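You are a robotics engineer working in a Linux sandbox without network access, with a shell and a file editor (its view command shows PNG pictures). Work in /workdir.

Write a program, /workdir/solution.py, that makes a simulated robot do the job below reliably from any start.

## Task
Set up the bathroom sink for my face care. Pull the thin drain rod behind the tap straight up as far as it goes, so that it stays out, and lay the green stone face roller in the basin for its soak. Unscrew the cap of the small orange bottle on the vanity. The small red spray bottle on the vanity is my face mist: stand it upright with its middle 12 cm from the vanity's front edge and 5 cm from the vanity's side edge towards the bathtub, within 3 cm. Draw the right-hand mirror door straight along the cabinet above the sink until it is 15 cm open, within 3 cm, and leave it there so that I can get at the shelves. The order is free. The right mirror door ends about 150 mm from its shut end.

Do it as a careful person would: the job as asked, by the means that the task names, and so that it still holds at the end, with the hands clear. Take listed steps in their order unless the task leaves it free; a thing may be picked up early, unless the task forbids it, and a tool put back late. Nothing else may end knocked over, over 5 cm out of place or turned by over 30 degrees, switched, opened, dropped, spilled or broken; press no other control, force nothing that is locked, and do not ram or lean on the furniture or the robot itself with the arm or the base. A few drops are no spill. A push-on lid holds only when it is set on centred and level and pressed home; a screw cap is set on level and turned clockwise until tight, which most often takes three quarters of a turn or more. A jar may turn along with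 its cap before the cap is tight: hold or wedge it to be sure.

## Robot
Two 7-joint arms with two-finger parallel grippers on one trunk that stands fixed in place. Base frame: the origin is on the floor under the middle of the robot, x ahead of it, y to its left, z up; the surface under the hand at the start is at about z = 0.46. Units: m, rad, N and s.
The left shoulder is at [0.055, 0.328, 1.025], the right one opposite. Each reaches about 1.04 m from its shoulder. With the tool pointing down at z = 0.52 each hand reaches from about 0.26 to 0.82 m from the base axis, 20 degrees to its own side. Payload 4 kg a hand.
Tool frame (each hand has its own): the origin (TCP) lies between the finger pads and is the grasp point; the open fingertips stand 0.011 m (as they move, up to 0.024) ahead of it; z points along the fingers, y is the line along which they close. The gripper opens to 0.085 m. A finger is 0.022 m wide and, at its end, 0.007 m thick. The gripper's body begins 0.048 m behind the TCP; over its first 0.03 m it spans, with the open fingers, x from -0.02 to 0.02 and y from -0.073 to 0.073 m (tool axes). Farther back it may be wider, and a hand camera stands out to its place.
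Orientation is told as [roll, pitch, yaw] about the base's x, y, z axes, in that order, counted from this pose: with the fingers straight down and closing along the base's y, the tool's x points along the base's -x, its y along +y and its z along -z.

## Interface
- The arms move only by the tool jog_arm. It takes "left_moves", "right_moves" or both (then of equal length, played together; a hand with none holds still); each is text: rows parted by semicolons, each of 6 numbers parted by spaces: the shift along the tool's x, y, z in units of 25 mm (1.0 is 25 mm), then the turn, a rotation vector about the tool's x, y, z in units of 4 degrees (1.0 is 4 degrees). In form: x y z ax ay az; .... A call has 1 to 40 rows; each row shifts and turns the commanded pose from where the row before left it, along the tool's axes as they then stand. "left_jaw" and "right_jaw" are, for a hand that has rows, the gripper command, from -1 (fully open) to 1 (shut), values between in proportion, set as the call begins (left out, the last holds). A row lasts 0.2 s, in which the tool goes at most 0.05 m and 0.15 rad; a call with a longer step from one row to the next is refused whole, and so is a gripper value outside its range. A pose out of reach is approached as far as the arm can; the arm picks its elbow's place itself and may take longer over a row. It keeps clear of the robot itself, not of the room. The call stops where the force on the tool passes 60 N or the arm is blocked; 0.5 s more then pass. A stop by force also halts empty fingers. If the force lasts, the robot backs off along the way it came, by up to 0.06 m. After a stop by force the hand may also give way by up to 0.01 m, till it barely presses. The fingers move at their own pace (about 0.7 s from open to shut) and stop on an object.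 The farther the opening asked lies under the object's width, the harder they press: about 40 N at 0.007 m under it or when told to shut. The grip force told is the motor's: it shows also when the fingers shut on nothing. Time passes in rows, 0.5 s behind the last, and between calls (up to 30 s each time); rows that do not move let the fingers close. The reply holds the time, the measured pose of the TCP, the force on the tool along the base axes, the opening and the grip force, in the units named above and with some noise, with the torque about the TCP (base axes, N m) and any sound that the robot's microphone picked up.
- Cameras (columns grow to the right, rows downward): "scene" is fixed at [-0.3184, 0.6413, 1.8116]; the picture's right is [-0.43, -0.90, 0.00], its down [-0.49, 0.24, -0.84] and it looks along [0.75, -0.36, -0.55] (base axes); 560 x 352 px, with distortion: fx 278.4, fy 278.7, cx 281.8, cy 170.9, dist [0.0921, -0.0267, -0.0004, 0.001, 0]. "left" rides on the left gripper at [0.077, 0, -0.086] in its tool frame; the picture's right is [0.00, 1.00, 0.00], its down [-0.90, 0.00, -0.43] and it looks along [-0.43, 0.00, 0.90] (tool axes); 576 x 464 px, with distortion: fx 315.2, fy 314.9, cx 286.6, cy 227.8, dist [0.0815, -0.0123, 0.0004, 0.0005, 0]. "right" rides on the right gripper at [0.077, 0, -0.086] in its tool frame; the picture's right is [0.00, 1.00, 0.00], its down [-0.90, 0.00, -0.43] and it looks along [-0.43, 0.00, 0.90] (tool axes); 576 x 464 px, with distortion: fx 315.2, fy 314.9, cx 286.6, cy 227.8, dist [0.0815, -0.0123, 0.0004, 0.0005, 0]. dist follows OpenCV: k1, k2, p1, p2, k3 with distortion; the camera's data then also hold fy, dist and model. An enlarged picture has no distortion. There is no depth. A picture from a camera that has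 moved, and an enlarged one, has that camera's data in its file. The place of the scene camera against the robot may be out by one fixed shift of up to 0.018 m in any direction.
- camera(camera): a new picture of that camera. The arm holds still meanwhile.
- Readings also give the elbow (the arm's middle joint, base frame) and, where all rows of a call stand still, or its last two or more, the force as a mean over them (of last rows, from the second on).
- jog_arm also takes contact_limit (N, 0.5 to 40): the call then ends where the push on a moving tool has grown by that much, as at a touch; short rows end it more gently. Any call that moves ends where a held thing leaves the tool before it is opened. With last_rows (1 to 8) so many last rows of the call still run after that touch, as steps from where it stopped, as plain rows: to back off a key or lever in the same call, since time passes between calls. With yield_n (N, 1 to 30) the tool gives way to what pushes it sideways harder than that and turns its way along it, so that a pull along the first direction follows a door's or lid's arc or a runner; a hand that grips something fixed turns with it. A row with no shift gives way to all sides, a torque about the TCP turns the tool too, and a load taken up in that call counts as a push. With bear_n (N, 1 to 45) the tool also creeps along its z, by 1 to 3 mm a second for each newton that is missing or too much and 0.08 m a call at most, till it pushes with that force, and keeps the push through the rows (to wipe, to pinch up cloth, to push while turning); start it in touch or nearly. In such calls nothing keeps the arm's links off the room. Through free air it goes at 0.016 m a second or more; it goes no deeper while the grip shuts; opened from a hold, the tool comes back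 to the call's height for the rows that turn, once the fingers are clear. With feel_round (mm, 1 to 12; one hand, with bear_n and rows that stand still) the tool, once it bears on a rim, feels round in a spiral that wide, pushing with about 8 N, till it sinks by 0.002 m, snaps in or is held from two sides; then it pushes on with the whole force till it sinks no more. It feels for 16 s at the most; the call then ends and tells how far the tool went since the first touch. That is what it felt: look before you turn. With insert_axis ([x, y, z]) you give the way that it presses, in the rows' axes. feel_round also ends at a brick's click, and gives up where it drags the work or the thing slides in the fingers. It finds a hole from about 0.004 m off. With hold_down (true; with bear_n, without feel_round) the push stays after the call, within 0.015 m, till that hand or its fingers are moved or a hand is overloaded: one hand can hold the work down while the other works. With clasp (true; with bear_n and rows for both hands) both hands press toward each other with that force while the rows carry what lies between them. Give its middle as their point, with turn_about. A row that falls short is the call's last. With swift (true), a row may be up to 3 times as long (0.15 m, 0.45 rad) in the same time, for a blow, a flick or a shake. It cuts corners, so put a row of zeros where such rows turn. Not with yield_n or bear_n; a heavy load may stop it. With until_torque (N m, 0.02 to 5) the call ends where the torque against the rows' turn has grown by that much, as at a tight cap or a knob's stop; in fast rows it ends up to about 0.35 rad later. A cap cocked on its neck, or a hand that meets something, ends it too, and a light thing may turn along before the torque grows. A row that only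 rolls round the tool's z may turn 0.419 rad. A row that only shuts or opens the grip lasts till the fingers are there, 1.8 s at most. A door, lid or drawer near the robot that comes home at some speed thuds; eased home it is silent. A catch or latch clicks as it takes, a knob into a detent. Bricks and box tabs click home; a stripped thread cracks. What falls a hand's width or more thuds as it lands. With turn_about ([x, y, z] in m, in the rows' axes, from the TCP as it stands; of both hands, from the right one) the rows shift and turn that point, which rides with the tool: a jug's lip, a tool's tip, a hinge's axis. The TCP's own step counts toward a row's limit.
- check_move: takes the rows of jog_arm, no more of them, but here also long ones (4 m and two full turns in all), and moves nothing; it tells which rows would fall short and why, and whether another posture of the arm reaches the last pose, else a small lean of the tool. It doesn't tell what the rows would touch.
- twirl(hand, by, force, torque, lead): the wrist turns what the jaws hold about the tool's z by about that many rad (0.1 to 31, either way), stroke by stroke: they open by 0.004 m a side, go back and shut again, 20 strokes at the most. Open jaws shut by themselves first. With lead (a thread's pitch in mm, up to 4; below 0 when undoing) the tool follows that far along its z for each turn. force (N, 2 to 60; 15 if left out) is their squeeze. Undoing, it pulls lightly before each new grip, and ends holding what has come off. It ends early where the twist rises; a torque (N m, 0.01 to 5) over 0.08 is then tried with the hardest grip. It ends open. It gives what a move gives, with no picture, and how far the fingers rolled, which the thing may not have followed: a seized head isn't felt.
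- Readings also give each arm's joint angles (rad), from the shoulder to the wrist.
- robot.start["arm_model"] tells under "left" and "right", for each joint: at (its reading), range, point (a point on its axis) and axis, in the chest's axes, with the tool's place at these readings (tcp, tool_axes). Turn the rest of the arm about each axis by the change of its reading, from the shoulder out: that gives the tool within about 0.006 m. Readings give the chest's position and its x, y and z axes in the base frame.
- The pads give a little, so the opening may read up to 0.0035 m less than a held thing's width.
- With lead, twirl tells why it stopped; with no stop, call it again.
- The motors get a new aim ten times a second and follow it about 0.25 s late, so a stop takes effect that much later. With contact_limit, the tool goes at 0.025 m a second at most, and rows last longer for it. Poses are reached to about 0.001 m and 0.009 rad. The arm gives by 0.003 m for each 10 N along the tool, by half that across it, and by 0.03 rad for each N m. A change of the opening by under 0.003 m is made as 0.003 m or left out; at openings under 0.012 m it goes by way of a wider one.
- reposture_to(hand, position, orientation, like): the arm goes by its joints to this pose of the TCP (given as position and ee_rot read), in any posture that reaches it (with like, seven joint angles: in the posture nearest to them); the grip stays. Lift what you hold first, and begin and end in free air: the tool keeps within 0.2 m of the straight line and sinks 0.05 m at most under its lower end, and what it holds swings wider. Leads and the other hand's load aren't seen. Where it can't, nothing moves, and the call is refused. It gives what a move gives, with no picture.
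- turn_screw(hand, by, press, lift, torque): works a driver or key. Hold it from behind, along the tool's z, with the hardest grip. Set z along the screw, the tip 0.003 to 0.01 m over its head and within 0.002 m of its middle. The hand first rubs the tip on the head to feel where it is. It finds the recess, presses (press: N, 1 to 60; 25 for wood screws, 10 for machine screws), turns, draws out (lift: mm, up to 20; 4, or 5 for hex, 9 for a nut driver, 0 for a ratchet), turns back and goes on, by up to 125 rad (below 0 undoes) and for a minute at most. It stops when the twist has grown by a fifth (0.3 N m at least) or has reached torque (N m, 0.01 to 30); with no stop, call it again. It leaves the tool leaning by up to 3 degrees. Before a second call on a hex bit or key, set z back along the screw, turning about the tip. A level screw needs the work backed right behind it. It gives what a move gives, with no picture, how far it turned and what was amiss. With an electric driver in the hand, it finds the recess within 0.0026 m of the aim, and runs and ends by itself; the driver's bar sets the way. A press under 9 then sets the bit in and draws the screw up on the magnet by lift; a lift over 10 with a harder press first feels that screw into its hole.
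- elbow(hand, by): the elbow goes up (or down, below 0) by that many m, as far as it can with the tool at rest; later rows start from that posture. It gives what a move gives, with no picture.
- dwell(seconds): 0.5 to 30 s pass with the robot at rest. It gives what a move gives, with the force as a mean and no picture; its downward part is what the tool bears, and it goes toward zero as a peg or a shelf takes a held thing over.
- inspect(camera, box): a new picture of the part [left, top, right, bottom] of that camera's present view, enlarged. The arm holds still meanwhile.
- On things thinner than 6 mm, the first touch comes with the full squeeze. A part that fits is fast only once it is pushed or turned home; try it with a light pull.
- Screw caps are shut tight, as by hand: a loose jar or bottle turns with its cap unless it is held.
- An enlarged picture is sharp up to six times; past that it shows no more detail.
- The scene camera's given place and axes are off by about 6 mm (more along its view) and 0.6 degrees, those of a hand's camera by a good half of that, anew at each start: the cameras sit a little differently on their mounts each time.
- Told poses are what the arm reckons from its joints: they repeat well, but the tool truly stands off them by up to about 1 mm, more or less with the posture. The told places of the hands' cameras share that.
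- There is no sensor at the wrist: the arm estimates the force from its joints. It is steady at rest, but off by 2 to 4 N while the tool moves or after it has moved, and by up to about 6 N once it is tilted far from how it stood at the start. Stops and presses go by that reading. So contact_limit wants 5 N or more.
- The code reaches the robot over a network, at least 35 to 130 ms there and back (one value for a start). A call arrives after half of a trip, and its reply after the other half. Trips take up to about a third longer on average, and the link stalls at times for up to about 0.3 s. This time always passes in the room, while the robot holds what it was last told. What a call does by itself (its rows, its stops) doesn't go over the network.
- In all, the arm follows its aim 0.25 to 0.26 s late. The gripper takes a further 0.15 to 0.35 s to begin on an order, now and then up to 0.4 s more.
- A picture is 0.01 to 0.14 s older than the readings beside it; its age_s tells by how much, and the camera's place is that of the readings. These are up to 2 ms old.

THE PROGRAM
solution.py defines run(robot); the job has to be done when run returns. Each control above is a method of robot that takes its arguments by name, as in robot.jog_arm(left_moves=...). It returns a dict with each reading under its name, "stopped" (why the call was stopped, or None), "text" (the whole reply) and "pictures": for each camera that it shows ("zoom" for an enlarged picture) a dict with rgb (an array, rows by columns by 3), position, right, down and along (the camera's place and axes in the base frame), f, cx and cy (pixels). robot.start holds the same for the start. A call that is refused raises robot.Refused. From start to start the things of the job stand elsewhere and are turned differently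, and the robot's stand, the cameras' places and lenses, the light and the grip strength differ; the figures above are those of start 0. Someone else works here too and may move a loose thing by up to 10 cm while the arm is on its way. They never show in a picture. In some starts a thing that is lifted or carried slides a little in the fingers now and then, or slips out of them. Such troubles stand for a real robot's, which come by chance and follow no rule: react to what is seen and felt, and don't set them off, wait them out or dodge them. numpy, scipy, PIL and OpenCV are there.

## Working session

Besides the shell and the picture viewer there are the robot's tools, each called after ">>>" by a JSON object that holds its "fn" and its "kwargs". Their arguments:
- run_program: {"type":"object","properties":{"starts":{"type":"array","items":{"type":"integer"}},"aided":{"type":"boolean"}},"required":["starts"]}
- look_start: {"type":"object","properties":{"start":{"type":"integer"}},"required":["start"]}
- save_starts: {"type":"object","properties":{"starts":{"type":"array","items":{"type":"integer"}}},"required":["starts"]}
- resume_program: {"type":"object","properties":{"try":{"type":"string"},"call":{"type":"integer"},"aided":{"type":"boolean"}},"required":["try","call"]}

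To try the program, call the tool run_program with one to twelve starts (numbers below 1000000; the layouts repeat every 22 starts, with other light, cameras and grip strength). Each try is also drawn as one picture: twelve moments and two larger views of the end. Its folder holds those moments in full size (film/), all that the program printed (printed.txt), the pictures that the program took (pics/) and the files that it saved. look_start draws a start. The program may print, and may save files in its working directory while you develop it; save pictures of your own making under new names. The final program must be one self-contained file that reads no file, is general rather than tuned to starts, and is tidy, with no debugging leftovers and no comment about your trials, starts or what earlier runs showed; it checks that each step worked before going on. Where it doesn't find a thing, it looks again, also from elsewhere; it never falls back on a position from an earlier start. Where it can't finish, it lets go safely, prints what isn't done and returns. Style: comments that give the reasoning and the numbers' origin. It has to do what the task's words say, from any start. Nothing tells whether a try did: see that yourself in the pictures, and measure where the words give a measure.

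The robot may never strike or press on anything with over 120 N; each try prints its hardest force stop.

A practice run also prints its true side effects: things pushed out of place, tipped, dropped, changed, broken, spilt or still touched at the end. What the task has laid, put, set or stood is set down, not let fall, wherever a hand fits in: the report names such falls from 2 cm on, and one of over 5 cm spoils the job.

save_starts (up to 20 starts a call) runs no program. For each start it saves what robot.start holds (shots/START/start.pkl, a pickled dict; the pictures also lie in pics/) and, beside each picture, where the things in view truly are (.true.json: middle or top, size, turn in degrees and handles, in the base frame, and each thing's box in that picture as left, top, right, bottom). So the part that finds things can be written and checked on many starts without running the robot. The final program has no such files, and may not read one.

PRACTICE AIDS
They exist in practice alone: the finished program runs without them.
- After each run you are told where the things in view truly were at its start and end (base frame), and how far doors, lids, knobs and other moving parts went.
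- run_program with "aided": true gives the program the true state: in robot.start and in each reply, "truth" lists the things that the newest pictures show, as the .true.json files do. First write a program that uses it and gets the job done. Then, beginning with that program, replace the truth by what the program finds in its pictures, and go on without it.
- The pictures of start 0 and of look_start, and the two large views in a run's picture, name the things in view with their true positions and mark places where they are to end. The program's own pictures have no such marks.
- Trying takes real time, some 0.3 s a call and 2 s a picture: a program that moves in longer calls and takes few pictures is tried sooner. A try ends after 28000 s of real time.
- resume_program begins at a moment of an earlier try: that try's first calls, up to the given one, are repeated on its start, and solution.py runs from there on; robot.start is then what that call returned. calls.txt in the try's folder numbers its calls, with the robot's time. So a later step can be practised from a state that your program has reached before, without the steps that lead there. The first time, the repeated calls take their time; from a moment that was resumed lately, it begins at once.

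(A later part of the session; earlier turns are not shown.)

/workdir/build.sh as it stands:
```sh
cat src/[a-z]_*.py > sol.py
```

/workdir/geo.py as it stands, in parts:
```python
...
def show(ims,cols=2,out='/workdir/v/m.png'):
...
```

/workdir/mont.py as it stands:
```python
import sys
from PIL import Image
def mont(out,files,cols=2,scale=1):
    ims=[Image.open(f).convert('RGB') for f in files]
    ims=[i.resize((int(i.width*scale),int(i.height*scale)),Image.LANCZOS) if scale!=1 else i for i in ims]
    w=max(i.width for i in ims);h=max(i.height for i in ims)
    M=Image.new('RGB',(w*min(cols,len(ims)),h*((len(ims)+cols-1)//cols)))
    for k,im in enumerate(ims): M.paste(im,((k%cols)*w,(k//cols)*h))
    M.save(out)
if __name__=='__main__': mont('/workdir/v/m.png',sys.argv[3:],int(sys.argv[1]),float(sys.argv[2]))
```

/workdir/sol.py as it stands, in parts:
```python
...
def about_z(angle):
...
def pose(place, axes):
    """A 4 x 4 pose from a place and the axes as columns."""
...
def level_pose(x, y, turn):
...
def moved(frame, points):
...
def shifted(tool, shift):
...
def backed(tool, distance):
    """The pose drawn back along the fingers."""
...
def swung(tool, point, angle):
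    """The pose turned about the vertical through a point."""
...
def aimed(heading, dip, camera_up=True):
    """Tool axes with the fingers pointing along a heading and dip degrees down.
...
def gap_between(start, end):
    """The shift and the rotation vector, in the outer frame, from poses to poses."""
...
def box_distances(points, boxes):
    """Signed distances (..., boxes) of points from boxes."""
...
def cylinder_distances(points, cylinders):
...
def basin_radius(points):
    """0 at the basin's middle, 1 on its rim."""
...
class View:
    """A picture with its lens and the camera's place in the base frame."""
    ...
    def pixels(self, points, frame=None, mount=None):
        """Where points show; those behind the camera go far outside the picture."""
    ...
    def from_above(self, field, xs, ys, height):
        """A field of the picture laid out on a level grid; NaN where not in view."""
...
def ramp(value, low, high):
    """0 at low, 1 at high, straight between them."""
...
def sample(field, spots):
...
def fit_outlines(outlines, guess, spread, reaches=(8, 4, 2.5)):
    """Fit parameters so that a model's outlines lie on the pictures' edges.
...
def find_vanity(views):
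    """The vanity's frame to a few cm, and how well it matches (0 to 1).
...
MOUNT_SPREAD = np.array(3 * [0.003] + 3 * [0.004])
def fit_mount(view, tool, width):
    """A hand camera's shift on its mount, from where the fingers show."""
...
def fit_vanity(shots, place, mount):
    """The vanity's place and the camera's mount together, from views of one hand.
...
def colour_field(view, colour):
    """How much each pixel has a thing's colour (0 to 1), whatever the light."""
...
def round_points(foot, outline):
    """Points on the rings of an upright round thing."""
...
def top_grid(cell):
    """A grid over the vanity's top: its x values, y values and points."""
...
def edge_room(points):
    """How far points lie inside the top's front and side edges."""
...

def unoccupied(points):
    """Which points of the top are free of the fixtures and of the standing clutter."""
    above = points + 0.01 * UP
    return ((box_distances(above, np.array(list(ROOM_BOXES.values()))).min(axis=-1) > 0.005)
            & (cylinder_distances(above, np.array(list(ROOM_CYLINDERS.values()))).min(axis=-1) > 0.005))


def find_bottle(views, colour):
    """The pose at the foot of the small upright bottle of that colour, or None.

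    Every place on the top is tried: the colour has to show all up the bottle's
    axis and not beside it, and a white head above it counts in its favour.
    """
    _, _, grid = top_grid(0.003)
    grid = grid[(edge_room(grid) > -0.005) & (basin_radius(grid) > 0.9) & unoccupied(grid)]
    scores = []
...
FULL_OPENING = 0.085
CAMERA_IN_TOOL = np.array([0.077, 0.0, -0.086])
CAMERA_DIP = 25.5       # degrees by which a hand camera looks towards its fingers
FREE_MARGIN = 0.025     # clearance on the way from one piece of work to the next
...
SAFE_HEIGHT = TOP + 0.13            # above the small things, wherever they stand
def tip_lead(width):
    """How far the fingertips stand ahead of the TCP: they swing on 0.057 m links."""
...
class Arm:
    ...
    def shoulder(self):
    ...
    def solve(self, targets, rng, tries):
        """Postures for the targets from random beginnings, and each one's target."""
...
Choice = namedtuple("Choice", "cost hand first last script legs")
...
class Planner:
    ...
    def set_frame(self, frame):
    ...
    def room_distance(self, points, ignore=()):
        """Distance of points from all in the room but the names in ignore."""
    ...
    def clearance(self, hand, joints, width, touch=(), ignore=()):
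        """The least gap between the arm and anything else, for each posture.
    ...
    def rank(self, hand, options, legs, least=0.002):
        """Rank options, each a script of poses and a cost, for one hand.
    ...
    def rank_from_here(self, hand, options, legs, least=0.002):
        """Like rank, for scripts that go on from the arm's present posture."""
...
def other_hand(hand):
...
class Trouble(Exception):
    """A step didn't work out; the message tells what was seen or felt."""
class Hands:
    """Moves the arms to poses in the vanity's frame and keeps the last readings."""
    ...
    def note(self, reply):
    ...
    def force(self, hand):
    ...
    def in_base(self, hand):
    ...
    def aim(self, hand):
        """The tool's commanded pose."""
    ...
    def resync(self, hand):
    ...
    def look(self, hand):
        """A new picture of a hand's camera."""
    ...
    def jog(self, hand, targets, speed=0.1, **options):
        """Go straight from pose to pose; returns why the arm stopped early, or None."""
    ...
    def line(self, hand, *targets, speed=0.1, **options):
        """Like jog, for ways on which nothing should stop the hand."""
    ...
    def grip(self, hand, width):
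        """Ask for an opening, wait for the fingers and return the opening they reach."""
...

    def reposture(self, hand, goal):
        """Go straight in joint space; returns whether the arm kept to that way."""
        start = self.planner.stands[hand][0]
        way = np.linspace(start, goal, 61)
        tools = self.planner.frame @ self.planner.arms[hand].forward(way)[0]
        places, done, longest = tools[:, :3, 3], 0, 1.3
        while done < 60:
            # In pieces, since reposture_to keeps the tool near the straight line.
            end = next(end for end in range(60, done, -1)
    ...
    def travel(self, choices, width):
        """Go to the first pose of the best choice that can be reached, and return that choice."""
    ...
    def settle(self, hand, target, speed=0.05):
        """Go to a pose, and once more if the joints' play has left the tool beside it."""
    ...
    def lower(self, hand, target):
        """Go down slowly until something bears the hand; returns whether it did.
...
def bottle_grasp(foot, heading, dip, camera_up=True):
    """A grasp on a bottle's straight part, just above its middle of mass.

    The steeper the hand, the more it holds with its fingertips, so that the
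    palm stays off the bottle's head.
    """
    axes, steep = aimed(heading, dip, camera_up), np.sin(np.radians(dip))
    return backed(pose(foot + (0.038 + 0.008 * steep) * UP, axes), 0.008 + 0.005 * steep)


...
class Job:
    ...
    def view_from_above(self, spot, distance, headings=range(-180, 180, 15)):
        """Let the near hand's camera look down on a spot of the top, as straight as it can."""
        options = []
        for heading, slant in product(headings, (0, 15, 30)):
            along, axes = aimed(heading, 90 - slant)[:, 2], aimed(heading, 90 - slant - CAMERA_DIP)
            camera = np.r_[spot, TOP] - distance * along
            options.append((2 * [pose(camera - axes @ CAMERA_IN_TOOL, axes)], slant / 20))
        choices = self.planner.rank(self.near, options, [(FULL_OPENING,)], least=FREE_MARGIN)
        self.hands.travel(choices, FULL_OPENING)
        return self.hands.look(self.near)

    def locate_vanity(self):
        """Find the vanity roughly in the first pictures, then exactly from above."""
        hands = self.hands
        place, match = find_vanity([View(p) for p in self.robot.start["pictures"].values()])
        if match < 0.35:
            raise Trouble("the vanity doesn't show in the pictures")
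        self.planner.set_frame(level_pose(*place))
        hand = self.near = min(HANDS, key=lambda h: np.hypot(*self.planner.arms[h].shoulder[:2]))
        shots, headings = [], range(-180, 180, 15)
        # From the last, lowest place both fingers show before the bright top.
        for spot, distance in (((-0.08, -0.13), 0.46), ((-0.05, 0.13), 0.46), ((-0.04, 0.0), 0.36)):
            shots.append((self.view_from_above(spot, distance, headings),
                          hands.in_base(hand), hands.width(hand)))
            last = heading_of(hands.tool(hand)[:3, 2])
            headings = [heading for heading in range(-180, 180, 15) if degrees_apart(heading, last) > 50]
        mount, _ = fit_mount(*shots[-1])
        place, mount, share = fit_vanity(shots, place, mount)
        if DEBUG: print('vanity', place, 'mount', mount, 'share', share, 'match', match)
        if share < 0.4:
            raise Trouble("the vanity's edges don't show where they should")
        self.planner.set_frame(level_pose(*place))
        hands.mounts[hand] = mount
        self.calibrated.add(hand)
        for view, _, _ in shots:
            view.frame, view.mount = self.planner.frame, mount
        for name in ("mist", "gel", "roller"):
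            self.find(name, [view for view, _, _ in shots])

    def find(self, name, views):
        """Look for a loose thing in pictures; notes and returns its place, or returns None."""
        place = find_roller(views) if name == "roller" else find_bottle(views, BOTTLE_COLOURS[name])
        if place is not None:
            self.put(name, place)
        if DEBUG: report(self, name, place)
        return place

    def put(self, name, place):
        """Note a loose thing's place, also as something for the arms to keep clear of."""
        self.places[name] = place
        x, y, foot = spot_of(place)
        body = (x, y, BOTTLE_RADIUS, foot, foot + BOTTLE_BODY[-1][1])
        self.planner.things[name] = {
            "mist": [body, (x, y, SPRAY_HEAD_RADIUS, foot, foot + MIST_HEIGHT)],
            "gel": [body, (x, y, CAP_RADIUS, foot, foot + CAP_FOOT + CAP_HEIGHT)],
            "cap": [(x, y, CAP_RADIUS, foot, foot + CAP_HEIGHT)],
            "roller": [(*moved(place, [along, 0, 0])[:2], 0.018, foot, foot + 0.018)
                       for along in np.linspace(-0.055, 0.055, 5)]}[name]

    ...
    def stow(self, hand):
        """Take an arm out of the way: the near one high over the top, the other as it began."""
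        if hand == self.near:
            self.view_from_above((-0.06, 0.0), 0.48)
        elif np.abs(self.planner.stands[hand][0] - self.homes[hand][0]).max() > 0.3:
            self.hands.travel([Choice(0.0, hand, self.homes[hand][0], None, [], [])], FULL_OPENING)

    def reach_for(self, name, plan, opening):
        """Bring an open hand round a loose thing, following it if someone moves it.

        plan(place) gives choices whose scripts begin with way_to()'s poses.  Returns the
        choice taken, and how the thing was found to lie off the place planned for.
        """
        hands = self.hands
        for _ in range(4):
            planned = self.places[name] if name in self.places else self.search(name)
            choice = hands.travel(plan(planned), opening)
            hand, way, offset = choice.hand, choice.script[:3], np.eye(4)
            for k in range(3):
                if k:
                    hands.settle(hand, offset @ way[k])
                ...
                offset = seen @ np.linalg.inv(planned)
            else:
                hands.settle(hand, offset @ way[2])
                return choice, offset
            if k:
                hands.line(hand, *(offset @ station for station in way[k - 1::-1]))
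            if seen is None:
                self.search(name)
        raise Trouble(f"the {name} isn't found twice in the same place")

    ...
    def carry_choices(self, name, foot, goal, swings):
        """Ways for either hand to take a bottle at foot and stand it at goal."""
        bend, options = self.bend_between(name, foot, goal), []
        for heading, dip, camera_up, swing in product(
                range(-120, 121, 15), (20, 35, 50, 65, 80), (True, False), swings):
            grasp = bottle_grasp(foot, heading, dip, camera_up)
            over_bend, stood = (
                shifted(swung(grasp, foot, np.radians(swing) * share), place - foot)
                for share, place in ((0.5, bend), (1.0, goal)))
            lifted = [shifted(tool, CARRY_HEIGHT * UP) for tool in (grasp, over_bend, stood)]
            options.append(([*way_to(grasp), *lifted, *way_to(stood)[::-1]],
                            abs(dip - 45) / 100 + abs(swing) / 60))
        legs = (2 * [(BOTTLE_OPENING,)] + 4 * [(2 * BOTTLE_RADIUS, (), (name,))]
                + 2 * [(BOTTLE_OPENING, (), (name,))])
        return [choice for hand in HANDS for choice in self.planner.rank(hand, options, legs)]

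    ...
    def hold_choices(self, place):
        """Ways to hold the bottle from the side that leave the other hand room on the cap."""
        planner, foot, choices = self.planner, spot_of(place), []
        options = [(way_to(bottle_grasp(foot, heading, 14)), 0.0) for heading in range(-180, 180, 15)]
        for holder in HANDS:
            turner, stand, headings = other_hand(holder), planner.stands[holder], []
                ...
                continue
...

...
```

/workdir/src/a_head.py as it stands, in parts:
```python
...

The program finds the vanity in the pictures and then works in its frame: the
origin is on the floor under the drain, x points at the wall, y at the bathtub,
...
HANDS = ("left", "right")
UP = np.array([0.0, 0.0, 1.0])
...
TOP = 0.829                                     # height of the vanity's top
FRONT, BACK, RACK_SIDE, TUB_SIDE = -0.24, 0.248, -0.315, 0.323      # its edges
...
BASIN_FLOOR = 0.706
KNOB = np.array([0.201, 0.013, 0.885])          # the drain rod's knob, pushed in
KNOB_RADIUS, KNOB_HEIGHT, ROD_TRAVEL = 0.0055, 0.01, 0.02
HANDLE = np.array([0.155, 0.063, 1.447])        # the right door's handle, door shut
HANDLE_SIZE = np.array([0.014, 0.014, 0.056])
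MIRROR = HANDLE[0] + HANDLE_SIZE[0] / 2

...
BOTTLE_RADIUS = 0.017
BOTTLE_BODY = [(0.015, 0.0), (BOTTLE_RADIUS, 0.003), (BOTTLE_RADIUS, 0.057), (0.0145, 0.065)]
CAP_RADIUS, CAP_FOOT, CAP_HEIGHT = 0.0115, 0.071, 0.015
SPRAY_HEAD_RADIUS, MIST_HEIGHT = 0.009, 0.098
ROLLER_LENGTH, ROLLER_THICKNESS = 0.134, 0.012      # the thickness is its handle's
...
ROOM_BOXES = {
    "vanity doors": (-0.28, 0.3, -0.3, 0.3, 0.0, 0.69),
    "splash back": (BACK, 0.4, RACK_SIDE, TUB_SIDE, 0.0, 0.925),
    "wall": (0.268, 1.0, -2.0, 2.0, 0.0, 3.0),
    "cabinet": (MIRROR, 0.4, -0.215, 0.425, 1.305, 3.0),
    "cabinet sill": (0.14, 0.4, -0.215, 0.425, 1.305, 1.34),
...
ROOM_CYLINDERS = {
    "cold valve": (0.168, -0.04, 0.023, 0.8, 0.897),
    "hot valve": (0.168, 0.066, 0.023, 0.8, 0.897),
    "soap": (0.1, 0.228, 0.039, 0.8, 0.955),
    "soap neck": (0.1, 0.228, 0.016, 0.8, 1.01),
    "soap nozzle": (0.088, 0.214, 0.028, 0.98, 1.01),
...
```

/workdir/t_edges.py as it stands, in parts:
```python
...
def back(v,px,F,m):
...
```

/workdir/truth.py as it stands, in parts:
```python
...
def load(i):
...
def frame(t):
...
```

>>> {"fn": "run_program", "kwargs": {"starts": [3], "aided": true}}

```text
start 3: the program ran to its end; ended at 271 s after 136 calls; force stops 0; side effects: travel shower gel is still touched; travel shower gel/cap is still touched; picture: runs/014_start3/film.png
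truly, at the start (base frame, m): pop-up drain rod middle [0.796, 0.445, 0.879], slid to -0.0 (shut 0.0, open 0.02); jade face roller middle [0.43, 0.237, 0.838], turned 90.0 degrees; bathroom sink top [0.595, 0.432, 0.706], turned 0.0 degrees; right mirror door middle [0.757, 0.369, 1.505], slid to 0.0 (shut 0.0, open 0.27); travel shower gel middle [0.5, 0.16, 0.869], turned 90.0 degrees; face mist bottle middle [0.646, 0.715, 0.87], turned -70.0 degrees; vanity far corner top [0.47, 0.705, 0.829], turned 0.0 degrees; travel shower gel cap middle [0.5, 0.16, 0.907], turned 90.0 degrees; air freshener can middle [0.676, -0.268, 1.305], turned -89.0 degrees; hand sanitizer bottle middle [0.699, -0.352, 1.283], turned -80.0 degrees; mousse can middle [0.677, -0.201, 1.3], turned -101.0 degrees; hair dryer middle [0.688, -0.386, 1.005], turned -90.0 degrees; body lotion bottle middle [0.697, -0.441, 1.293], turned -80.0 degrees; foot balm tube middle [0.674, -0.539, 1.282], turned -77.0 degrees; fuchsia lipstick cap middle [0.685, -0.1, 1.02], turned 0.0 degrees; fuchsia lipstick middle [0.685, -0.1, 0.995], turned 0.0 degrees
truly, at the end (base frame, m): pop-up drain rod middle [0.796, 0.445, 0.899], slid to 0.02 (shut 0.0, open 0.02); jade face roller middle [0.575, 0.425, 0.719], turned 90.0 degrees; bathroom sink top [0.595, 0.432, 0.706], turned 0.0 degrees; right mirror door middle [0.757, 0.509, 1.505], slid to 0.1404 (shut 0.0, open 0.27); travel shower gel middle [0.5, 0.161, 0.871], turned 90.0 degrees; face mist bottle middle [0.475, 0.705, 0.87], turned -70.0 degrees; travel shower gel cap middle [0.5, 0.161, 0.918], turned -179.0 degrees; curling iron switch middle [0.649, 0.058, 0.866], slid to 0.0 (shut 0.0, open 0.012); water spray trigger middle [0.723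, 0.185, 0.96], turned to -0.0 degrees (shut 0.0, open 22.0); curling iron middle [0.711, 0.058, 0.843], turned 0.0 degrees; curling iron cord middle [0.687, 0.105, 0.719]; water spray bottle middle [0.756, 0.194, 0.917], turned -75.0 degrees; hair dryer cord middle [0.689, -0.028, 0.927]; curling iron clamp middle [0.758, 0.058, 0.861], turned to -0.0 degrees (shut 0.0, open 20.0); beard wash pump middle [0.783, 0.275, 0.997], slid to -0.0 (shut 0.0, open 0.014); beard wash bottle middle [0.79, 0.273, 0.899], turned -110.0 degrees
truly, parts that move: pop-up drain rod slides from 0 (shut) to 20 (open) mm: -0 at the start, -0 to 20 on the way, 20 at the end; right mirror door slides from 0 (shut) to 270 (open) mm: 0 at the start, 0 to 140.4 on the way, 140.4 at the end; water spray trigger turns from 0 (shut) to 22 (open) degrees: -0 at the start, -0 to -0 on the way, -0 at the end; beard wash pump slides from 0 (shut) to 14 (open) mm: -0 at the start, -0 to -0 on the way, -0 at the end; hand soap pump slides from 0 (shut) to 14 (open) mm: -0 at the start, -0 to -0 on the way, -0 at the end; body lotion pump slides from 0 (shut) to 14 (open) mm: -0 at the start, -0 to -0 on the way, -0 at the end; hot sink handle turns from 0 (shut) to 70 (open) degrees: 0 at the start, 0 to 0 on the way, 0 at the end; face mist spray button slides from 0 (shut) to 5 (open) mm: -0 at the start, -0 to -0 on the way, -0 at the end
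0.34, -0.67, 0.84]
left_torque: [0.2, -0.09, -0.22]
left_grip_width: 0.0333
left_grip_force: 0.1
left_joint angles: [0.199, 0.518, -0.257, 1.587, 0.15, 1.059, -1.477]
left_elbow: [0.2641, 0.2951, 1.3909]
right_position: [0.4923, 0.1591, 0.871]
right_ee_rot: [0.0, 1.328, 3.138]
right_force: [0.7, -2.8, 2.7]
right_mean force: [0.76, -3.45, 2.79]
right_torque: [0.39, 0.01, 0.35]
right_grip_width: 0.0323
right_grip_force: 37.0
right_joint angles: [1.103, 1.108, -0.333, 1.606, 1.861, 1.478, -2.621]
right_elbow: [0.2338, 0.003, 1.2141]
chest position: [-0.0001, 0.0001, 1.0247]
chest axes: [[1.0, 0.0, 0.0], [0.0, 1.0, 0.0], [0.0, 0.0, 1.0]]
fingers rolled: -0.995
strokes: 2 (array([0.0001, 0.0015, 0.0008]), array([ 0.007 , -0.0021,  0.981 ]))
clock: 250.7
left_position: [0.5006, 0.1604, 0.9298]
left_ee_rot: [-0.005, 0.005, -1.262]
left_force: [-0.6, -1.8, 0.4]
left_mean force: [-0.67, -1.65, 1.15]
left_torque: [0.23, -0.18, -0.09]
left_grip_width: 0.0344
left_grip_force: 0.0
left_joint angles: [0.492, 0.497, 0.194, 1.595, -0.105, 1.066, -2.152]
left_elbow: [0.241, 0.2391, 1.3941]
right_position: [0.4925, 0.1596, 0.8726]
right_ee_rot: [0.0, 1.326, 3.138]
right_force: [-1.3, -2.5, 0.9]
right_mean force: [-1.22, -2.39, 0.79]
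right_torque: [0.44, 0.09, 0.25]
right_grip_width: 0.0323
right_grip_force: 36.8
right_joint angles: [1.103, 1.105, -0.335, 1.606, 1.859, 1.478, -2.618]
right_elbow: [0.2341, 0.002, 1.2161]
chest position: [-0.0001, 0.0001, 1.0247]
chest axes: [[1.0, 0.0, 0.0], [0.0, 1.0, 0.0], [0.0, 0.0, 1.0]]
fingers rolled: -3.002
strokes: 3 (array([-0.0011,  0.0015,  0.0031]), array([0.0081, 0.0013, 1.882 ]))
clock: 271.2
left_position: [0.4998, 0.161, 0.9367]
left_ee_rot: [-0.005, 0.008, -0.218]
left_force: [0.1, -2.0, 0.3]
left_torque: [0.25, -0.11, -0.18]
left_grip_width: 0.0224
left_grip_force: 36.8
left_joint angles: [0.773, 0.538, 0.642, 1.597, -0.353, 1.134, -2.969]
left_elbow: [0.221, 0.1821, 1.3839]
right_position: [0.4925, 0.1596, 0.8727]
right_ee_rot: [0.0, 1.326, 3.138]
right_force: [0.1, -4.0, 0.6]
right_torque: [0.38, -0.03, 0.59]
right_grip_width: 0.0323
right_grip_force: 36.5
right_joint angles: [1.103, 1.105, -0.335, 1.606, 1.859, 1.478, -2.618]
right_elbow: [0.2341, 0.002, 1.2161]
chest position: [-0.0001, 0.0001, 1.0247]
chest axes: [[1.0, 0.0, 0.0], [0.0, 1.0, 0.0], [0.0, 0.0, 1.0]]
fingers rolled: -4.189
strokes: 2
stopped: it has come off its thread and is still held (array([-0.0019,  0.0021,  0.01  ]), array([0.0125, 0.006 , 2.926 ]))
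```

```bash
cd /workdir && grep -v "^left_\|^right_\|^chest" runs/014_start3/printed.txt; grep -c . runs/014_start3/calls.txt; ls runs/014_start3/pics/*.png | tr '\n' ' '
```

```text
vanity [ 0.5955  0.4316 -0.0024] mount [-0.0014 -0.0039 -0.0036 -0.0025  0.002  -0.0033] share 0.6781326781326781 match 0.6936236
   bottle score red [np.float32(0.0), np.float32(0.59), np.float32(0.0)]
   bottle share 0.47 [0.005  0.0054]
   seen mist [0.052  0.2886 0.829 ] err mm [2.2 5. ]
   bottle score orange [np.float32(0.79), np.float32(0.0), np.float32(0.0)]
   bottle share 0.58 [0.0005 0.004 ]
   seen gel [-0.0965 -0.274   0.829 ] err mm [-1.6 -2.2]
   roller 0.084 0.01 0.00078975
   roller 0.132 0.024 0.0011295
   roller 0.134 0.026 0.001278
   seen roller [-0.1662 -0.1972  0.829 ] err mm [-1.2 -2.3]
FRAME ERR [ 0.0005 -0.0004  0.    ] -0.002377945774620471
rod grip 0.012 [0.0986 0.6002 1.2   ]
   0.0171 [-1.4033  1.3967 -2.3   ] 0.012
   0.0198 [-1.404   1.6967 -2.    ] 0.012
   0.0201 [-0.8036  1.4981 -4.9   ] 0.012
   0.0201 [ 0.7962  1.6019 -8.6   ] 0.012
   0.0202 [  2.3962   1.6057 -11.9   ] 0.012
   0.0202 [  3.3962   1.6081 -15.1   ] 0.012
solution.py:941: UserWarning: Gimbal lock detected. Setting third angle to zero since it is not possible to uniquely determine all angles.
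  if (way is not None and all(self.reposture(hand, posture) for posture in way)
door grip 0.012 [-0.8998 -0.1021  0.4   ] [1. 0. 0.] [-0. -0. -1.]
   [ 0.0001  0.041  -0.0002] [-1.6798 -8.504  -0.2   ] 0.012
   [-0.0003  0.0906 -0.0002] [-3.2803 -8.3078 -1.2   ] 0.012
   [-0.0001  0.1413 -0.0002] [-2.3793 -8.7057 -2.1   ] 0.012
   roller 0.134 0.027 0.00108
   seen roller [-0.1644 -0.1927  0.829 ] err mm [0.7 2.2]
   roller 0.134 0.027 0.0012825
   seen roller [-0.166  -0.1927  0.829 ] err mm [-0.9  2.2]
   roller 0.125 0.029 0.00105525
   seen roller [-0.1659 -0.1882  0.829 ] err mm [-0.8  6.7]
   roller 0.134 0.026 0.00123075
   seen roller [-0.1657 -0.1927  0.829 ] err mm [-0.6  2.2]
   roller 0.135 0.026 0.00129375
   seen roller [-0.1657 -0.1935  0.829 ] err mm [-0.7  1.5]
   roller 0.125 0.027 0.00110025
   seen roller [-0.1656 -0.1882  0.829 ] err mm [-0.5  6.7]
roller grip 0.012 [-0.6933 -2.8017 -0.2   ]
touch True [ 0.0002 -0.0002  0.0006] [-0.8924 -3.2021  1.1   ] 0.012
   roller 0.132 0.026 0.0012375
in basin [[-0.0103 -0.9999  0.     -0.0212]
 [ 0.9999 -0.0103  0.     -0.0045]
 [ 0.      0.      1.      0.706 ]
 [ 0.      0.      0.      1.    ]]
   bottle score red [np.float32(0.86)]
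   bottle share 0.71 [-0.0062  0.0009]
   seen mist [0.0512 0.2841 0.829 ] err mm [1.4 0.5]
   bottle score red [np.float32(0.91)]
   bottle share 0.58 [-0.0037  0.0009]
   seen mist [0.0517 0.2841 0.829 ] err mm [1.9 0.5]
   bottle score red [np.float32(0.62)]
   bottle share 0.04 [0.0001 0.0028]
   seen mist None err mm None
mist left grip 0.0336 [ 0.5002 -0.0988  0.6   ] [ 0.6428  0.     -0.766 ] [0.766  0.     0.6428]
touch True [ 0.0008 -0.0002  0.0003] [ 0.4002 -0.099   0.7   ] 0.0336
   bottle score red [np.float32(0.9)]
   bottle share 0.69 [-0.0038  0.0003]
   seen mist [-0.1192  0.2727  0.829 ] err mm [ 1.9 -0.5]
mount right [-0.0023 -0.0017  0.0199 -0.0012 -0.0004 -0.0761] 0.5555555555555556
   bottle score orange [np.float32(0.98)]
   bottle share 0.71 [0.006  0.0019]
   seen gel [-0.096  -0.2689  0.829 ] err mm [-1.2  2.9]
mount right [ 0.0039 -0.0009  0.0004  0.0015 -0.0005  0.0011] 0.768
   bottle score orange [np.float32(1.0)]
   bottle share 0.71 [ 0.0025 -0.0001]
   seen gel [-0.0955 -0.2729  0.829 ] err mm [-0.7 -1.1]
   bottle score orange [np.float32(0.99)]
   bottle share 0.7 [0.0092 0.0029]
   seen gel [-0.0932 -0.2729  0.829 ] err mm [ 1.7 -1.1]
hold right 0.0323 [-0.5933 -2.8014  2.9   ] [ 0.9703  0.     -0.2419] 3.0630136861296853
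   bottle score orange [np.float32(0.96)]
   bottle share 0.54 [0.008  0.0009]
   seen gel [-0.098  -0.2709  0.829 ] err mm [-3.1  0.9]
   bottle score orange [np.float32(0.98)]
   bottle share 0.31 [0.0056 0.0005]
   seen gel [-0.0926 -0.2735  0.829 ] err mm [ 2.2 -1.7]
cap grip 0.0227 [-0.2026  1.0995  0.8   ] [-0.1876 -5.2005  3.2   ]
clock: 226.8
fingers rolled: -0.995
strokes: 2 (array([0.0001, 0.0015, 0.0008]), array([ 0.007 , -0.0021,  0.981 ]))
clock: 250.7
fingers rolled: -3.002
strokes: 3 (array([-0.0011,  0.0015,  0.0031]), array([0.0081, 0.0013, 1.882 ]))
clock: 271.2
fingers rolled: -4.189
strokes: 2
stopped: it has come off its thread and is still held (array([-0.0019,  0.0021,  0.01  ]), array([0.0125, 0.006 , 2.926 ]))
136
runs/014_start3/pics/000_left.png runs/014_start3/pics/000_right.png runs/014_start3/pics/000_scene.png runs/014_start3/pics/004_left.png runs/014_start3/pics/008_left.png runs/014_start3/pics/011_left.png runs/014_start3/pics/024_left.png runs/014_start3/pics/042_left.png runs/014_start3/pics/051_left.png runs/014_start3/pics/053_left.png runs/014_start3/pics/064_left.png runs/014_start3/pics/071_left.png runs/014_start3/pics/073_left.png runs/014_start3/pics/077_left.png runs/014_start3/pics/082_left.png runs/014_start3/pics/084_left.png runs/014_start3/pics/086_left.png runs/014_start3/pics/101_left.png runs/014_start3/pics/109_left.png runs/014_start3/pics/112_left.png runs/014_start3/pics/115_left.png runs/014_start3/pics/125_left.png runs/014_start3/pics/129_left.png runs/014_start3/pics/138_right.png runs/014_start3/pics/140_right.png runs/014_start3/pics/142_right.png runs/014_start3/pics/150_left.png runs/014_start3/pics/151_right.png runs/014_start3/pics/154_left.png runs/014_start3/pics/155_right.png runs/014_start3/pics/160_right.png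 runs/014_start3/pics/163_right.png runs/014_start3/pics/166_right.png 
```

View /workdir/runs/014_start3/film.png

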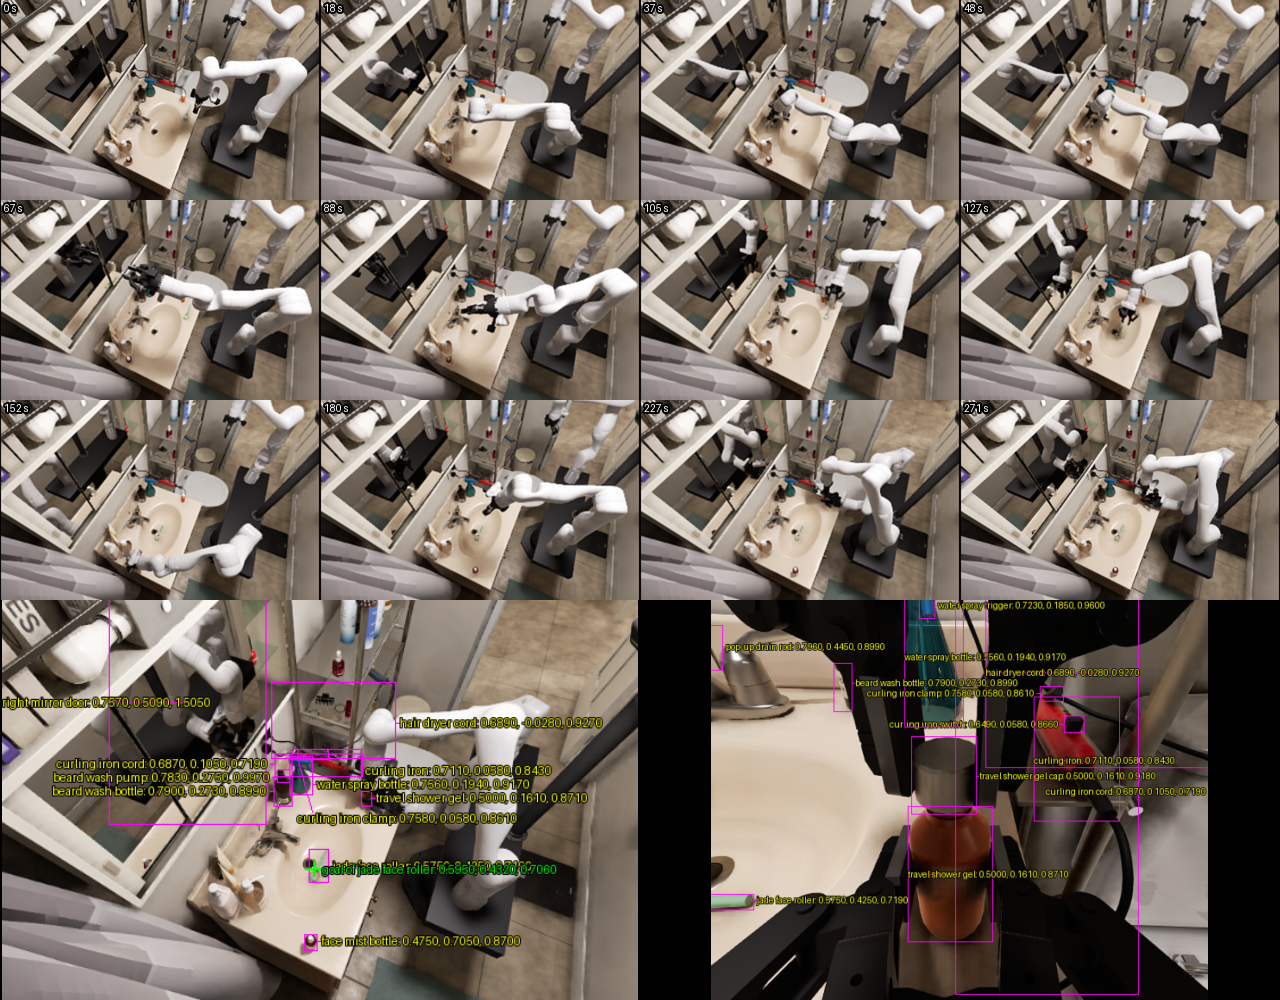

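```bash
cd /workdir/runs/014_start3/pics && python ../../../mont.py 3 0.9 024_left.png 042_left.png 051_left.png 053_left.png 064_left.png 115_left.png 150_left.png 154_left.png 166_right.png
```

```text
(no output)
```

View /workdir/v/m.png

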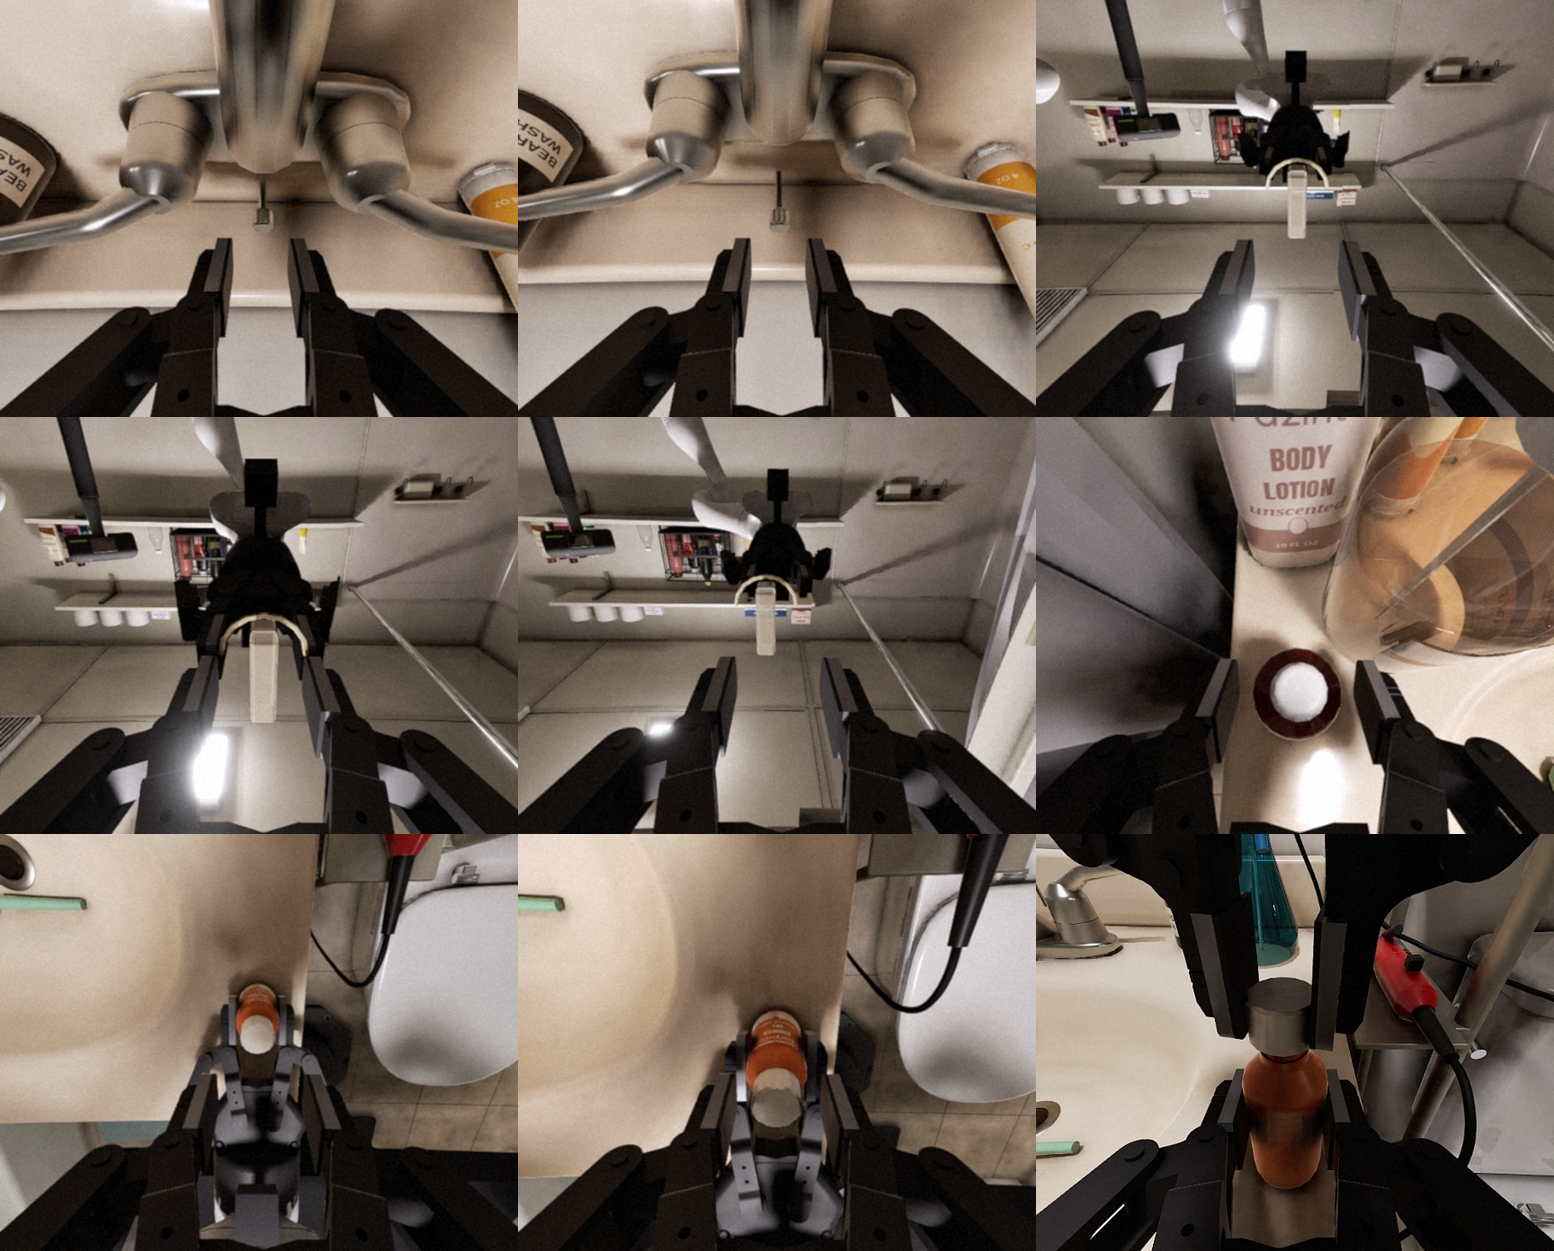

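```bash
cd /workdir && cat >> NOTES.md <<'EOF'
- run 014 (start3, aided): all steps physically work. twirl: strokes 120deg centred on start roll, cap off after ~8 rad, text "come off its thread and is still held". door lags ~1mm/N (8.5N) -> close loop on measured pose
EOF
python - <<'EOF'
p='/workdir/src/c_see.py';s=open(p).read()
old=s[s.index('def find_bottle('):]
new='''def find_bottle(views, colour, around=None):
    """The pose at the foot of the small upright bottle of that colour, or None.

    Every place on the top, or within a hand's reach around a point, is tried: the
    colour has to show all up the bottle's axis and not beside it, and a white
    head above it counts in its favour.
    """
    _, _, grid = top_grid(0.003)
    grid = grid[may_lie_at(grid, around, 0.0) & (basin_radius(grid) > 0.9)]
    scores = []
    for view in views:
        across = np.cross(grid - moved(np.linalg.inv(view.frame), view.place), UP)
        across /= np.maximum(np.linalg.norm(across, axis=-1, keepdims=True), 1e-6)

        def mean(field, sideways, heights):
            return np.mean([sample(field, view.pixels(grid + side * across + height * UP))
                            for side in sideways for height in heights], axis=0)

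        field = colour_field(view, colour)
        body = mean(field, (-0.012, 0.0, 0.012), (0.0, 0.015, 0.03, 0.045))
        beside = mean(field, (-0.024, 0.024), (0.01, 0.04))
        white = ramp(view.rgb.min(axis=2) / (view.rgb.max(axis=2) + 1e-3), 0.6, 0.8)
        head = mean(white * ramp(view.grey, 0.25, 0.4), (-0.004, 0.004), (0.08, 0.086))
        scores.append(np.nan_to_num((body - beside) * (0.7 + 0.3 * head)))
    best = (0.7 * np.max(scores, axis=0) + 0.3 * np.mean(scores, axis=0)).argmax()
    views = [view for view, score in zip(views, scores) if score[best] > 0.35]
    if DEBUG and views: print('   bottle score', colour, [round(float(score[best]), 2) for score in scores], end='')
    if not views:
        return None
    # Blur shifts an edge of the colour field, but not one of a plain sum of channels.
    weights = np.float32({"orange": (1, 0, -2), "red": (1, -2, 0)}[colour])
    fields = [view.rgb @ weights for view in views]
    place, share = fit_outlines(
        lambda p: [(field, view.pixels(round_points(np.r_[p, TOP], BOTTLE_BODY)), None)
                   for view, field in zip(views, fields)], grid[best, :2], (0.005, 0.005))
    if DEBUG: print(' share', round(share, 2), grid[best, :2] - place)
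    return pose(np.r_[place, TOP], np.eye(3)) if share > 0.25 else None


def find_roller(views, height=TOP, around=None):
    """The pose under the roller's middle, with x towards its head, or None.

    It shows as a green bar with a gap, the brass yoke, behind its wider end.
    height is that of the surface on which it is thought to lie.
    """
    cell = 0.0015
    xs, ys, grid = top_grid(cell)
    allowed = may_lie_at(grid, around, ROLLER_LENGTH / 2)
    found = []
    for view in views:
        field = colour_field(view, "green") * ramp(view.rgb[..., 1], 0.2, 0.3)
        green = allowed & (view.from_above(field, xs, ys, height + 0.007) > 0.5)
        green = cv2.morphologyEx(green.astype(np.uint8), cv2.MORPH_OPEN, np.ones((3, 3), np.uint8))
        count, labels = cv2.connectedComponents(cv2.dilate(green, np.ones((21, 21), np.uint8)))
        for label in range(1, count):
            points = grid[(labels == label) & (green > 0)][:, :2]
            if len(points) * cell ** 2 < 0.0006:     # half of what the stone covers
                continue
            middle = points.mean(axis=0)
            axes = np.linalg.svd(points - middle, full_matrices=False)[2]
            along, across = ((points - middle) @ axes.T).T
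            low, high = along.min(), along.max()
            head_ahead = np.ptp(across[along > high - 0.02]) > np.ptp(across[along < low + 0.02])
            misfit = abs(high - low - ROLLER_LENGTH)
            if DEBUG: print('   roller', round(high - low, 3), round(np.ptp(across), 3), round(len(points) * cell ** 2, 5))
            if misfit < 0.02 and np.ptp(across) < 0.045:
                turn = np.arctan2(axes[0, 1], axes[0, 0]) + (0 if head_ahead else np.pi)
                found.append((misfit, pose(np.r_[middle + (low + high) / 2 * axes[0], height],
                                           about_z(turn))))
    return min(found, key=lambda entry: entry[0])[1] if found else None


def find_upright_bar(view, near, size, sign, reach):
    """The middle of an upright bar's front face, or None.

    It is looked for within reach (along y, z) of near, as a strip of that size
    (width, height) that is brighter (sign 1) or darker (-1) than both its sides,
    and no longer so beyond its ends.
    """
    step = 0.0005
    ys, zs = (np.arange(-far - span, far + span, step) for far, span in zip(reach, size))
    grid = near + np.stack(np.meshgrid([0.0], ys, zs, indexing="ij"), axis=-1)[0]
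    light = sign * np.log(sample(view.grey, view.pixels(grid)) + 0.05)
    width, height = (round(span / step) for span in size)

    def mean(field, offsets, axis):
        return np.mean([np.roll(field, -offset, axis) for offset in offsets], axis=0)

    # The strip's two halves are taken apart from its middle, where a thin rod may show.
    inner, outer = np.arange(width // 5, width // 2 - 1), np.arange(width // 2 + 2, width)
    contrast = np.minimum(*(mean(light, side * inner, 0) - mean(light, side * outer, 0)
                            for side in (-1, 1))).clip(-0.4, 0.4)
    ends = np.arange(height // 2 + 2, height // 2 + 12)
    score = (mean(contrast, np.arange(1 - height // 2, height // 2), 1)
             - 0.5 * mean(contrast.clip(0), np.r_[ends, -ends], 1))
    score, grid = (np.nan_to_num(part[width:-width, height:-height]) for part in (score, grid))
    best = np.unravel_index(score.argmax(), score.shape)
    if DEBUG: print('   bar', round(score[best], 3), (grid[best] - near) * 1000)
    return grid[best] if score[best] > 0.08 else None
'''
s=s.replace(old,new)
old=s[s.index('def unoccupied('):s.index('def find_bottle(')]
new='''def may_lie_at(points, around, size):
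    """Which points of the top a loose thing that reaches size from its middle may cover.

    They are free of the fixtures and the standing clutter and, if the thing was last
    seen around a point, not much farther from it than the 0.1 m that someone may move it.
    """
    result = edge_room(points) > -0.005 - size / 3
    if around is not None:
        result &= np.linalg.norm((points - around)[..., :2], axis=-1) < 0.13 + size
    above = points[result] + 0.01 * UP
    result[result] = 0.005 < np.minimum(
        box_distances(above, np.array(list(ROOM_BOXES.values()))).min(axis=-1),
        cylinder_distances(above, np.array(list(ROOM_CYLINDERS.values()))).min(axis=-1))
    return result


'''
s=s.replace(old,new)
open(p,'w').write(s)
p='/workdir/src/a_head.py';s=open(p).read()
s=s.replace('''KNOB = np.array([0.201, 0.013, 0.885])          # the drain rod's knob, pushed in
KNOB_RADIUS, KNOB_HEIGHT, ROD_TRAVEL = 0.0055, 0.01, 0.02
HANDLE = np.array([0.155, 0.063, 1.447])        # the right door's handle, door shut
HANDLE_SIZE = np.array([0.014, 0.014, 0.056])
''','''KNOB = np.array([0.201, 0.013, 0.885])          # the drain rod's knob, pushed in
KNOB_SIZE, ROD_TRAVEL = np.array([0.011, 0.011, 0.01]), 0.02
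HANDLE = np.array([0.155, 0.063, 1.447])        # the right door's handle, door shut
HANDLE_SIZE = np.array([0.014, 0.012, 0.056])
''')
open(p,'w').write(s)
p='/workdir/src/e_move.py';s=open(p).read()
s=s.replace('''    def reposture(self''','''    def take(self, hand, thickness, what):
        """Shut the fingers on something; the pads give, so the opening may read 0.0035 less."""
        width = self.grip(hand, 0.0)
        if DEBUG: print('take', what, hand, width, self.force(hand), self.tool(hand)[:3, 2], self.tool(hand)[:3, 0])
        if abs(width - thickness) > 0.004:
            raise Trouble(f"the fingers shut to {width * 1000:.0f} mm, which isn't the {what}")

    def ease(self, hand):
        """Take the arm's spring off what the hand presses or pulls on."""
        self.jog(hand, [self.tool(hand)], speed=0.05)

    def reposture(self''')
open(p,'w').write(s)
EOF
cat > src/f_job.py <<'EOF'


# --------------------------------------------------------------- the job ----

MIST_GOAL = np.array([FRONT + 0.12, TUB_SIDE - 0.05, TOP])
DOOR_GOAL = 0.15
GOAL_SLACK = 0.015          # half of what the task allows for the mist and the door
ROLLER_BED = np.array([-0.02, 0.0, BASIN_FLOOR])        # the flat beside the drain
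BOTTLE_COLOURS = {"mist": "red", "gel": "orange"}
# Openings with 0.007 to 0.014 to spare on each side; the mist stands 0.018 from the soap.
KNOB_OPENING, HANDLE_OPENING, ROLLER_OPENING = 0.026, 0.04, 0.04
BOTTLE_OPENING, CAP_OPENING = 0.054, 0.04
CARRY_HEIGHT = 0.007        # from so low a bottle that slips out stays standing
CAP_PITCH = 2.5             # mm a turn, as usual on such small bottles
ALL_HEADINGS = range(-180, 180, 15)


def heading_of(direction):
    return np.degrees(np.arctan2(direction[1], direction[0]))


def degrees_between(a, b):
    """The shorter turn from heading a to heading b."""
    return (b - a + 180) % 360 - 180


def spot_of(place):
    return place[:3, 3]


def bottle_grasp(foot, heading, dip, camera_up=True):
    """A grasp on a bottle's straight part, just above its middle of mass.

    The steeper the hand, the more it holds with its fingertips, so that the
    palm stays off the bottle's head.
    """
    axes, steep = aimed(heading, dip, camera_up), np.sin(np.radians(dip))
    return backed(pose(foot + (0.038 + 0.008 * steep) * UP, axes), 0.008 + 0.005 * steep)


def way_to(grasp, distance=0.06):
    """The two poses from which a hand looks on its way in, and the grasp itself."""
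    before = backed(grasp, distance)
    return [shifted(before, max(SAFE_HEIGHT + 0.01 - before[2, 3], 0.02) * UP), before, grasp]


def off_the_flat(points):
    """0 where a small thing stands safely, 1 at the basin's rim or at an edge of the top."""
    return ramp(basin_radius(points), 1.2, 1.0) + ramp(edge_room(points), 0.03, 0.01)


class Job:
    """The five steps.  Each may be called again after a Trouble and goes on from what it sees."""

    def __init__(self, robot):
        self.robot = robot
        self.hands = Hands(robot)
        self.planner = self.hands.planner
        self.homes = {hand: joints for hand, (joints, _) in self.planner.stands.items()}
        self.near = None        # the hand whose shoulder is nearer to the basin
        self.calibration = dict.fromkeys(HANDS, 0.0)    # how well each camera's mount was fitted
        self.places = {}        # loose thing -> a pose on the surface under its middle
        self.loaded = None      # the hand that carries something
        self.door = 0.0         # how far it is open
        self.gel_home = None    # where the bottle has to go back to, once it was moved
        self.cap_off = False

    # --- looking ---

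    def view_from_above(self, spot, distance, headings=ALL_HEADINGS):
        """Let the near hand's camera look down on a spot of the top, as straight as it can."""
        options = []
        for heading, slant in product(headings, (0, 15, 30)):
            along, axes = aimed(heading, 90 - slant)[:, 2], aimed(heading, 90 - slant - CAMERA_DIP)
            camera = np.r_[spot[:2], TOP] - distance * along
            options.append((2 * [pose(camera - axes @ CAMERA_IN_TOOL, axes)], slant / 20))
        choices = self.planner.rank(self.near, options, [(FULL_OPENING,)], least=FREE_MARGIN)
        self.hands.travel(choices, FULL_OPENING)
        return self.hands.look(self.near)
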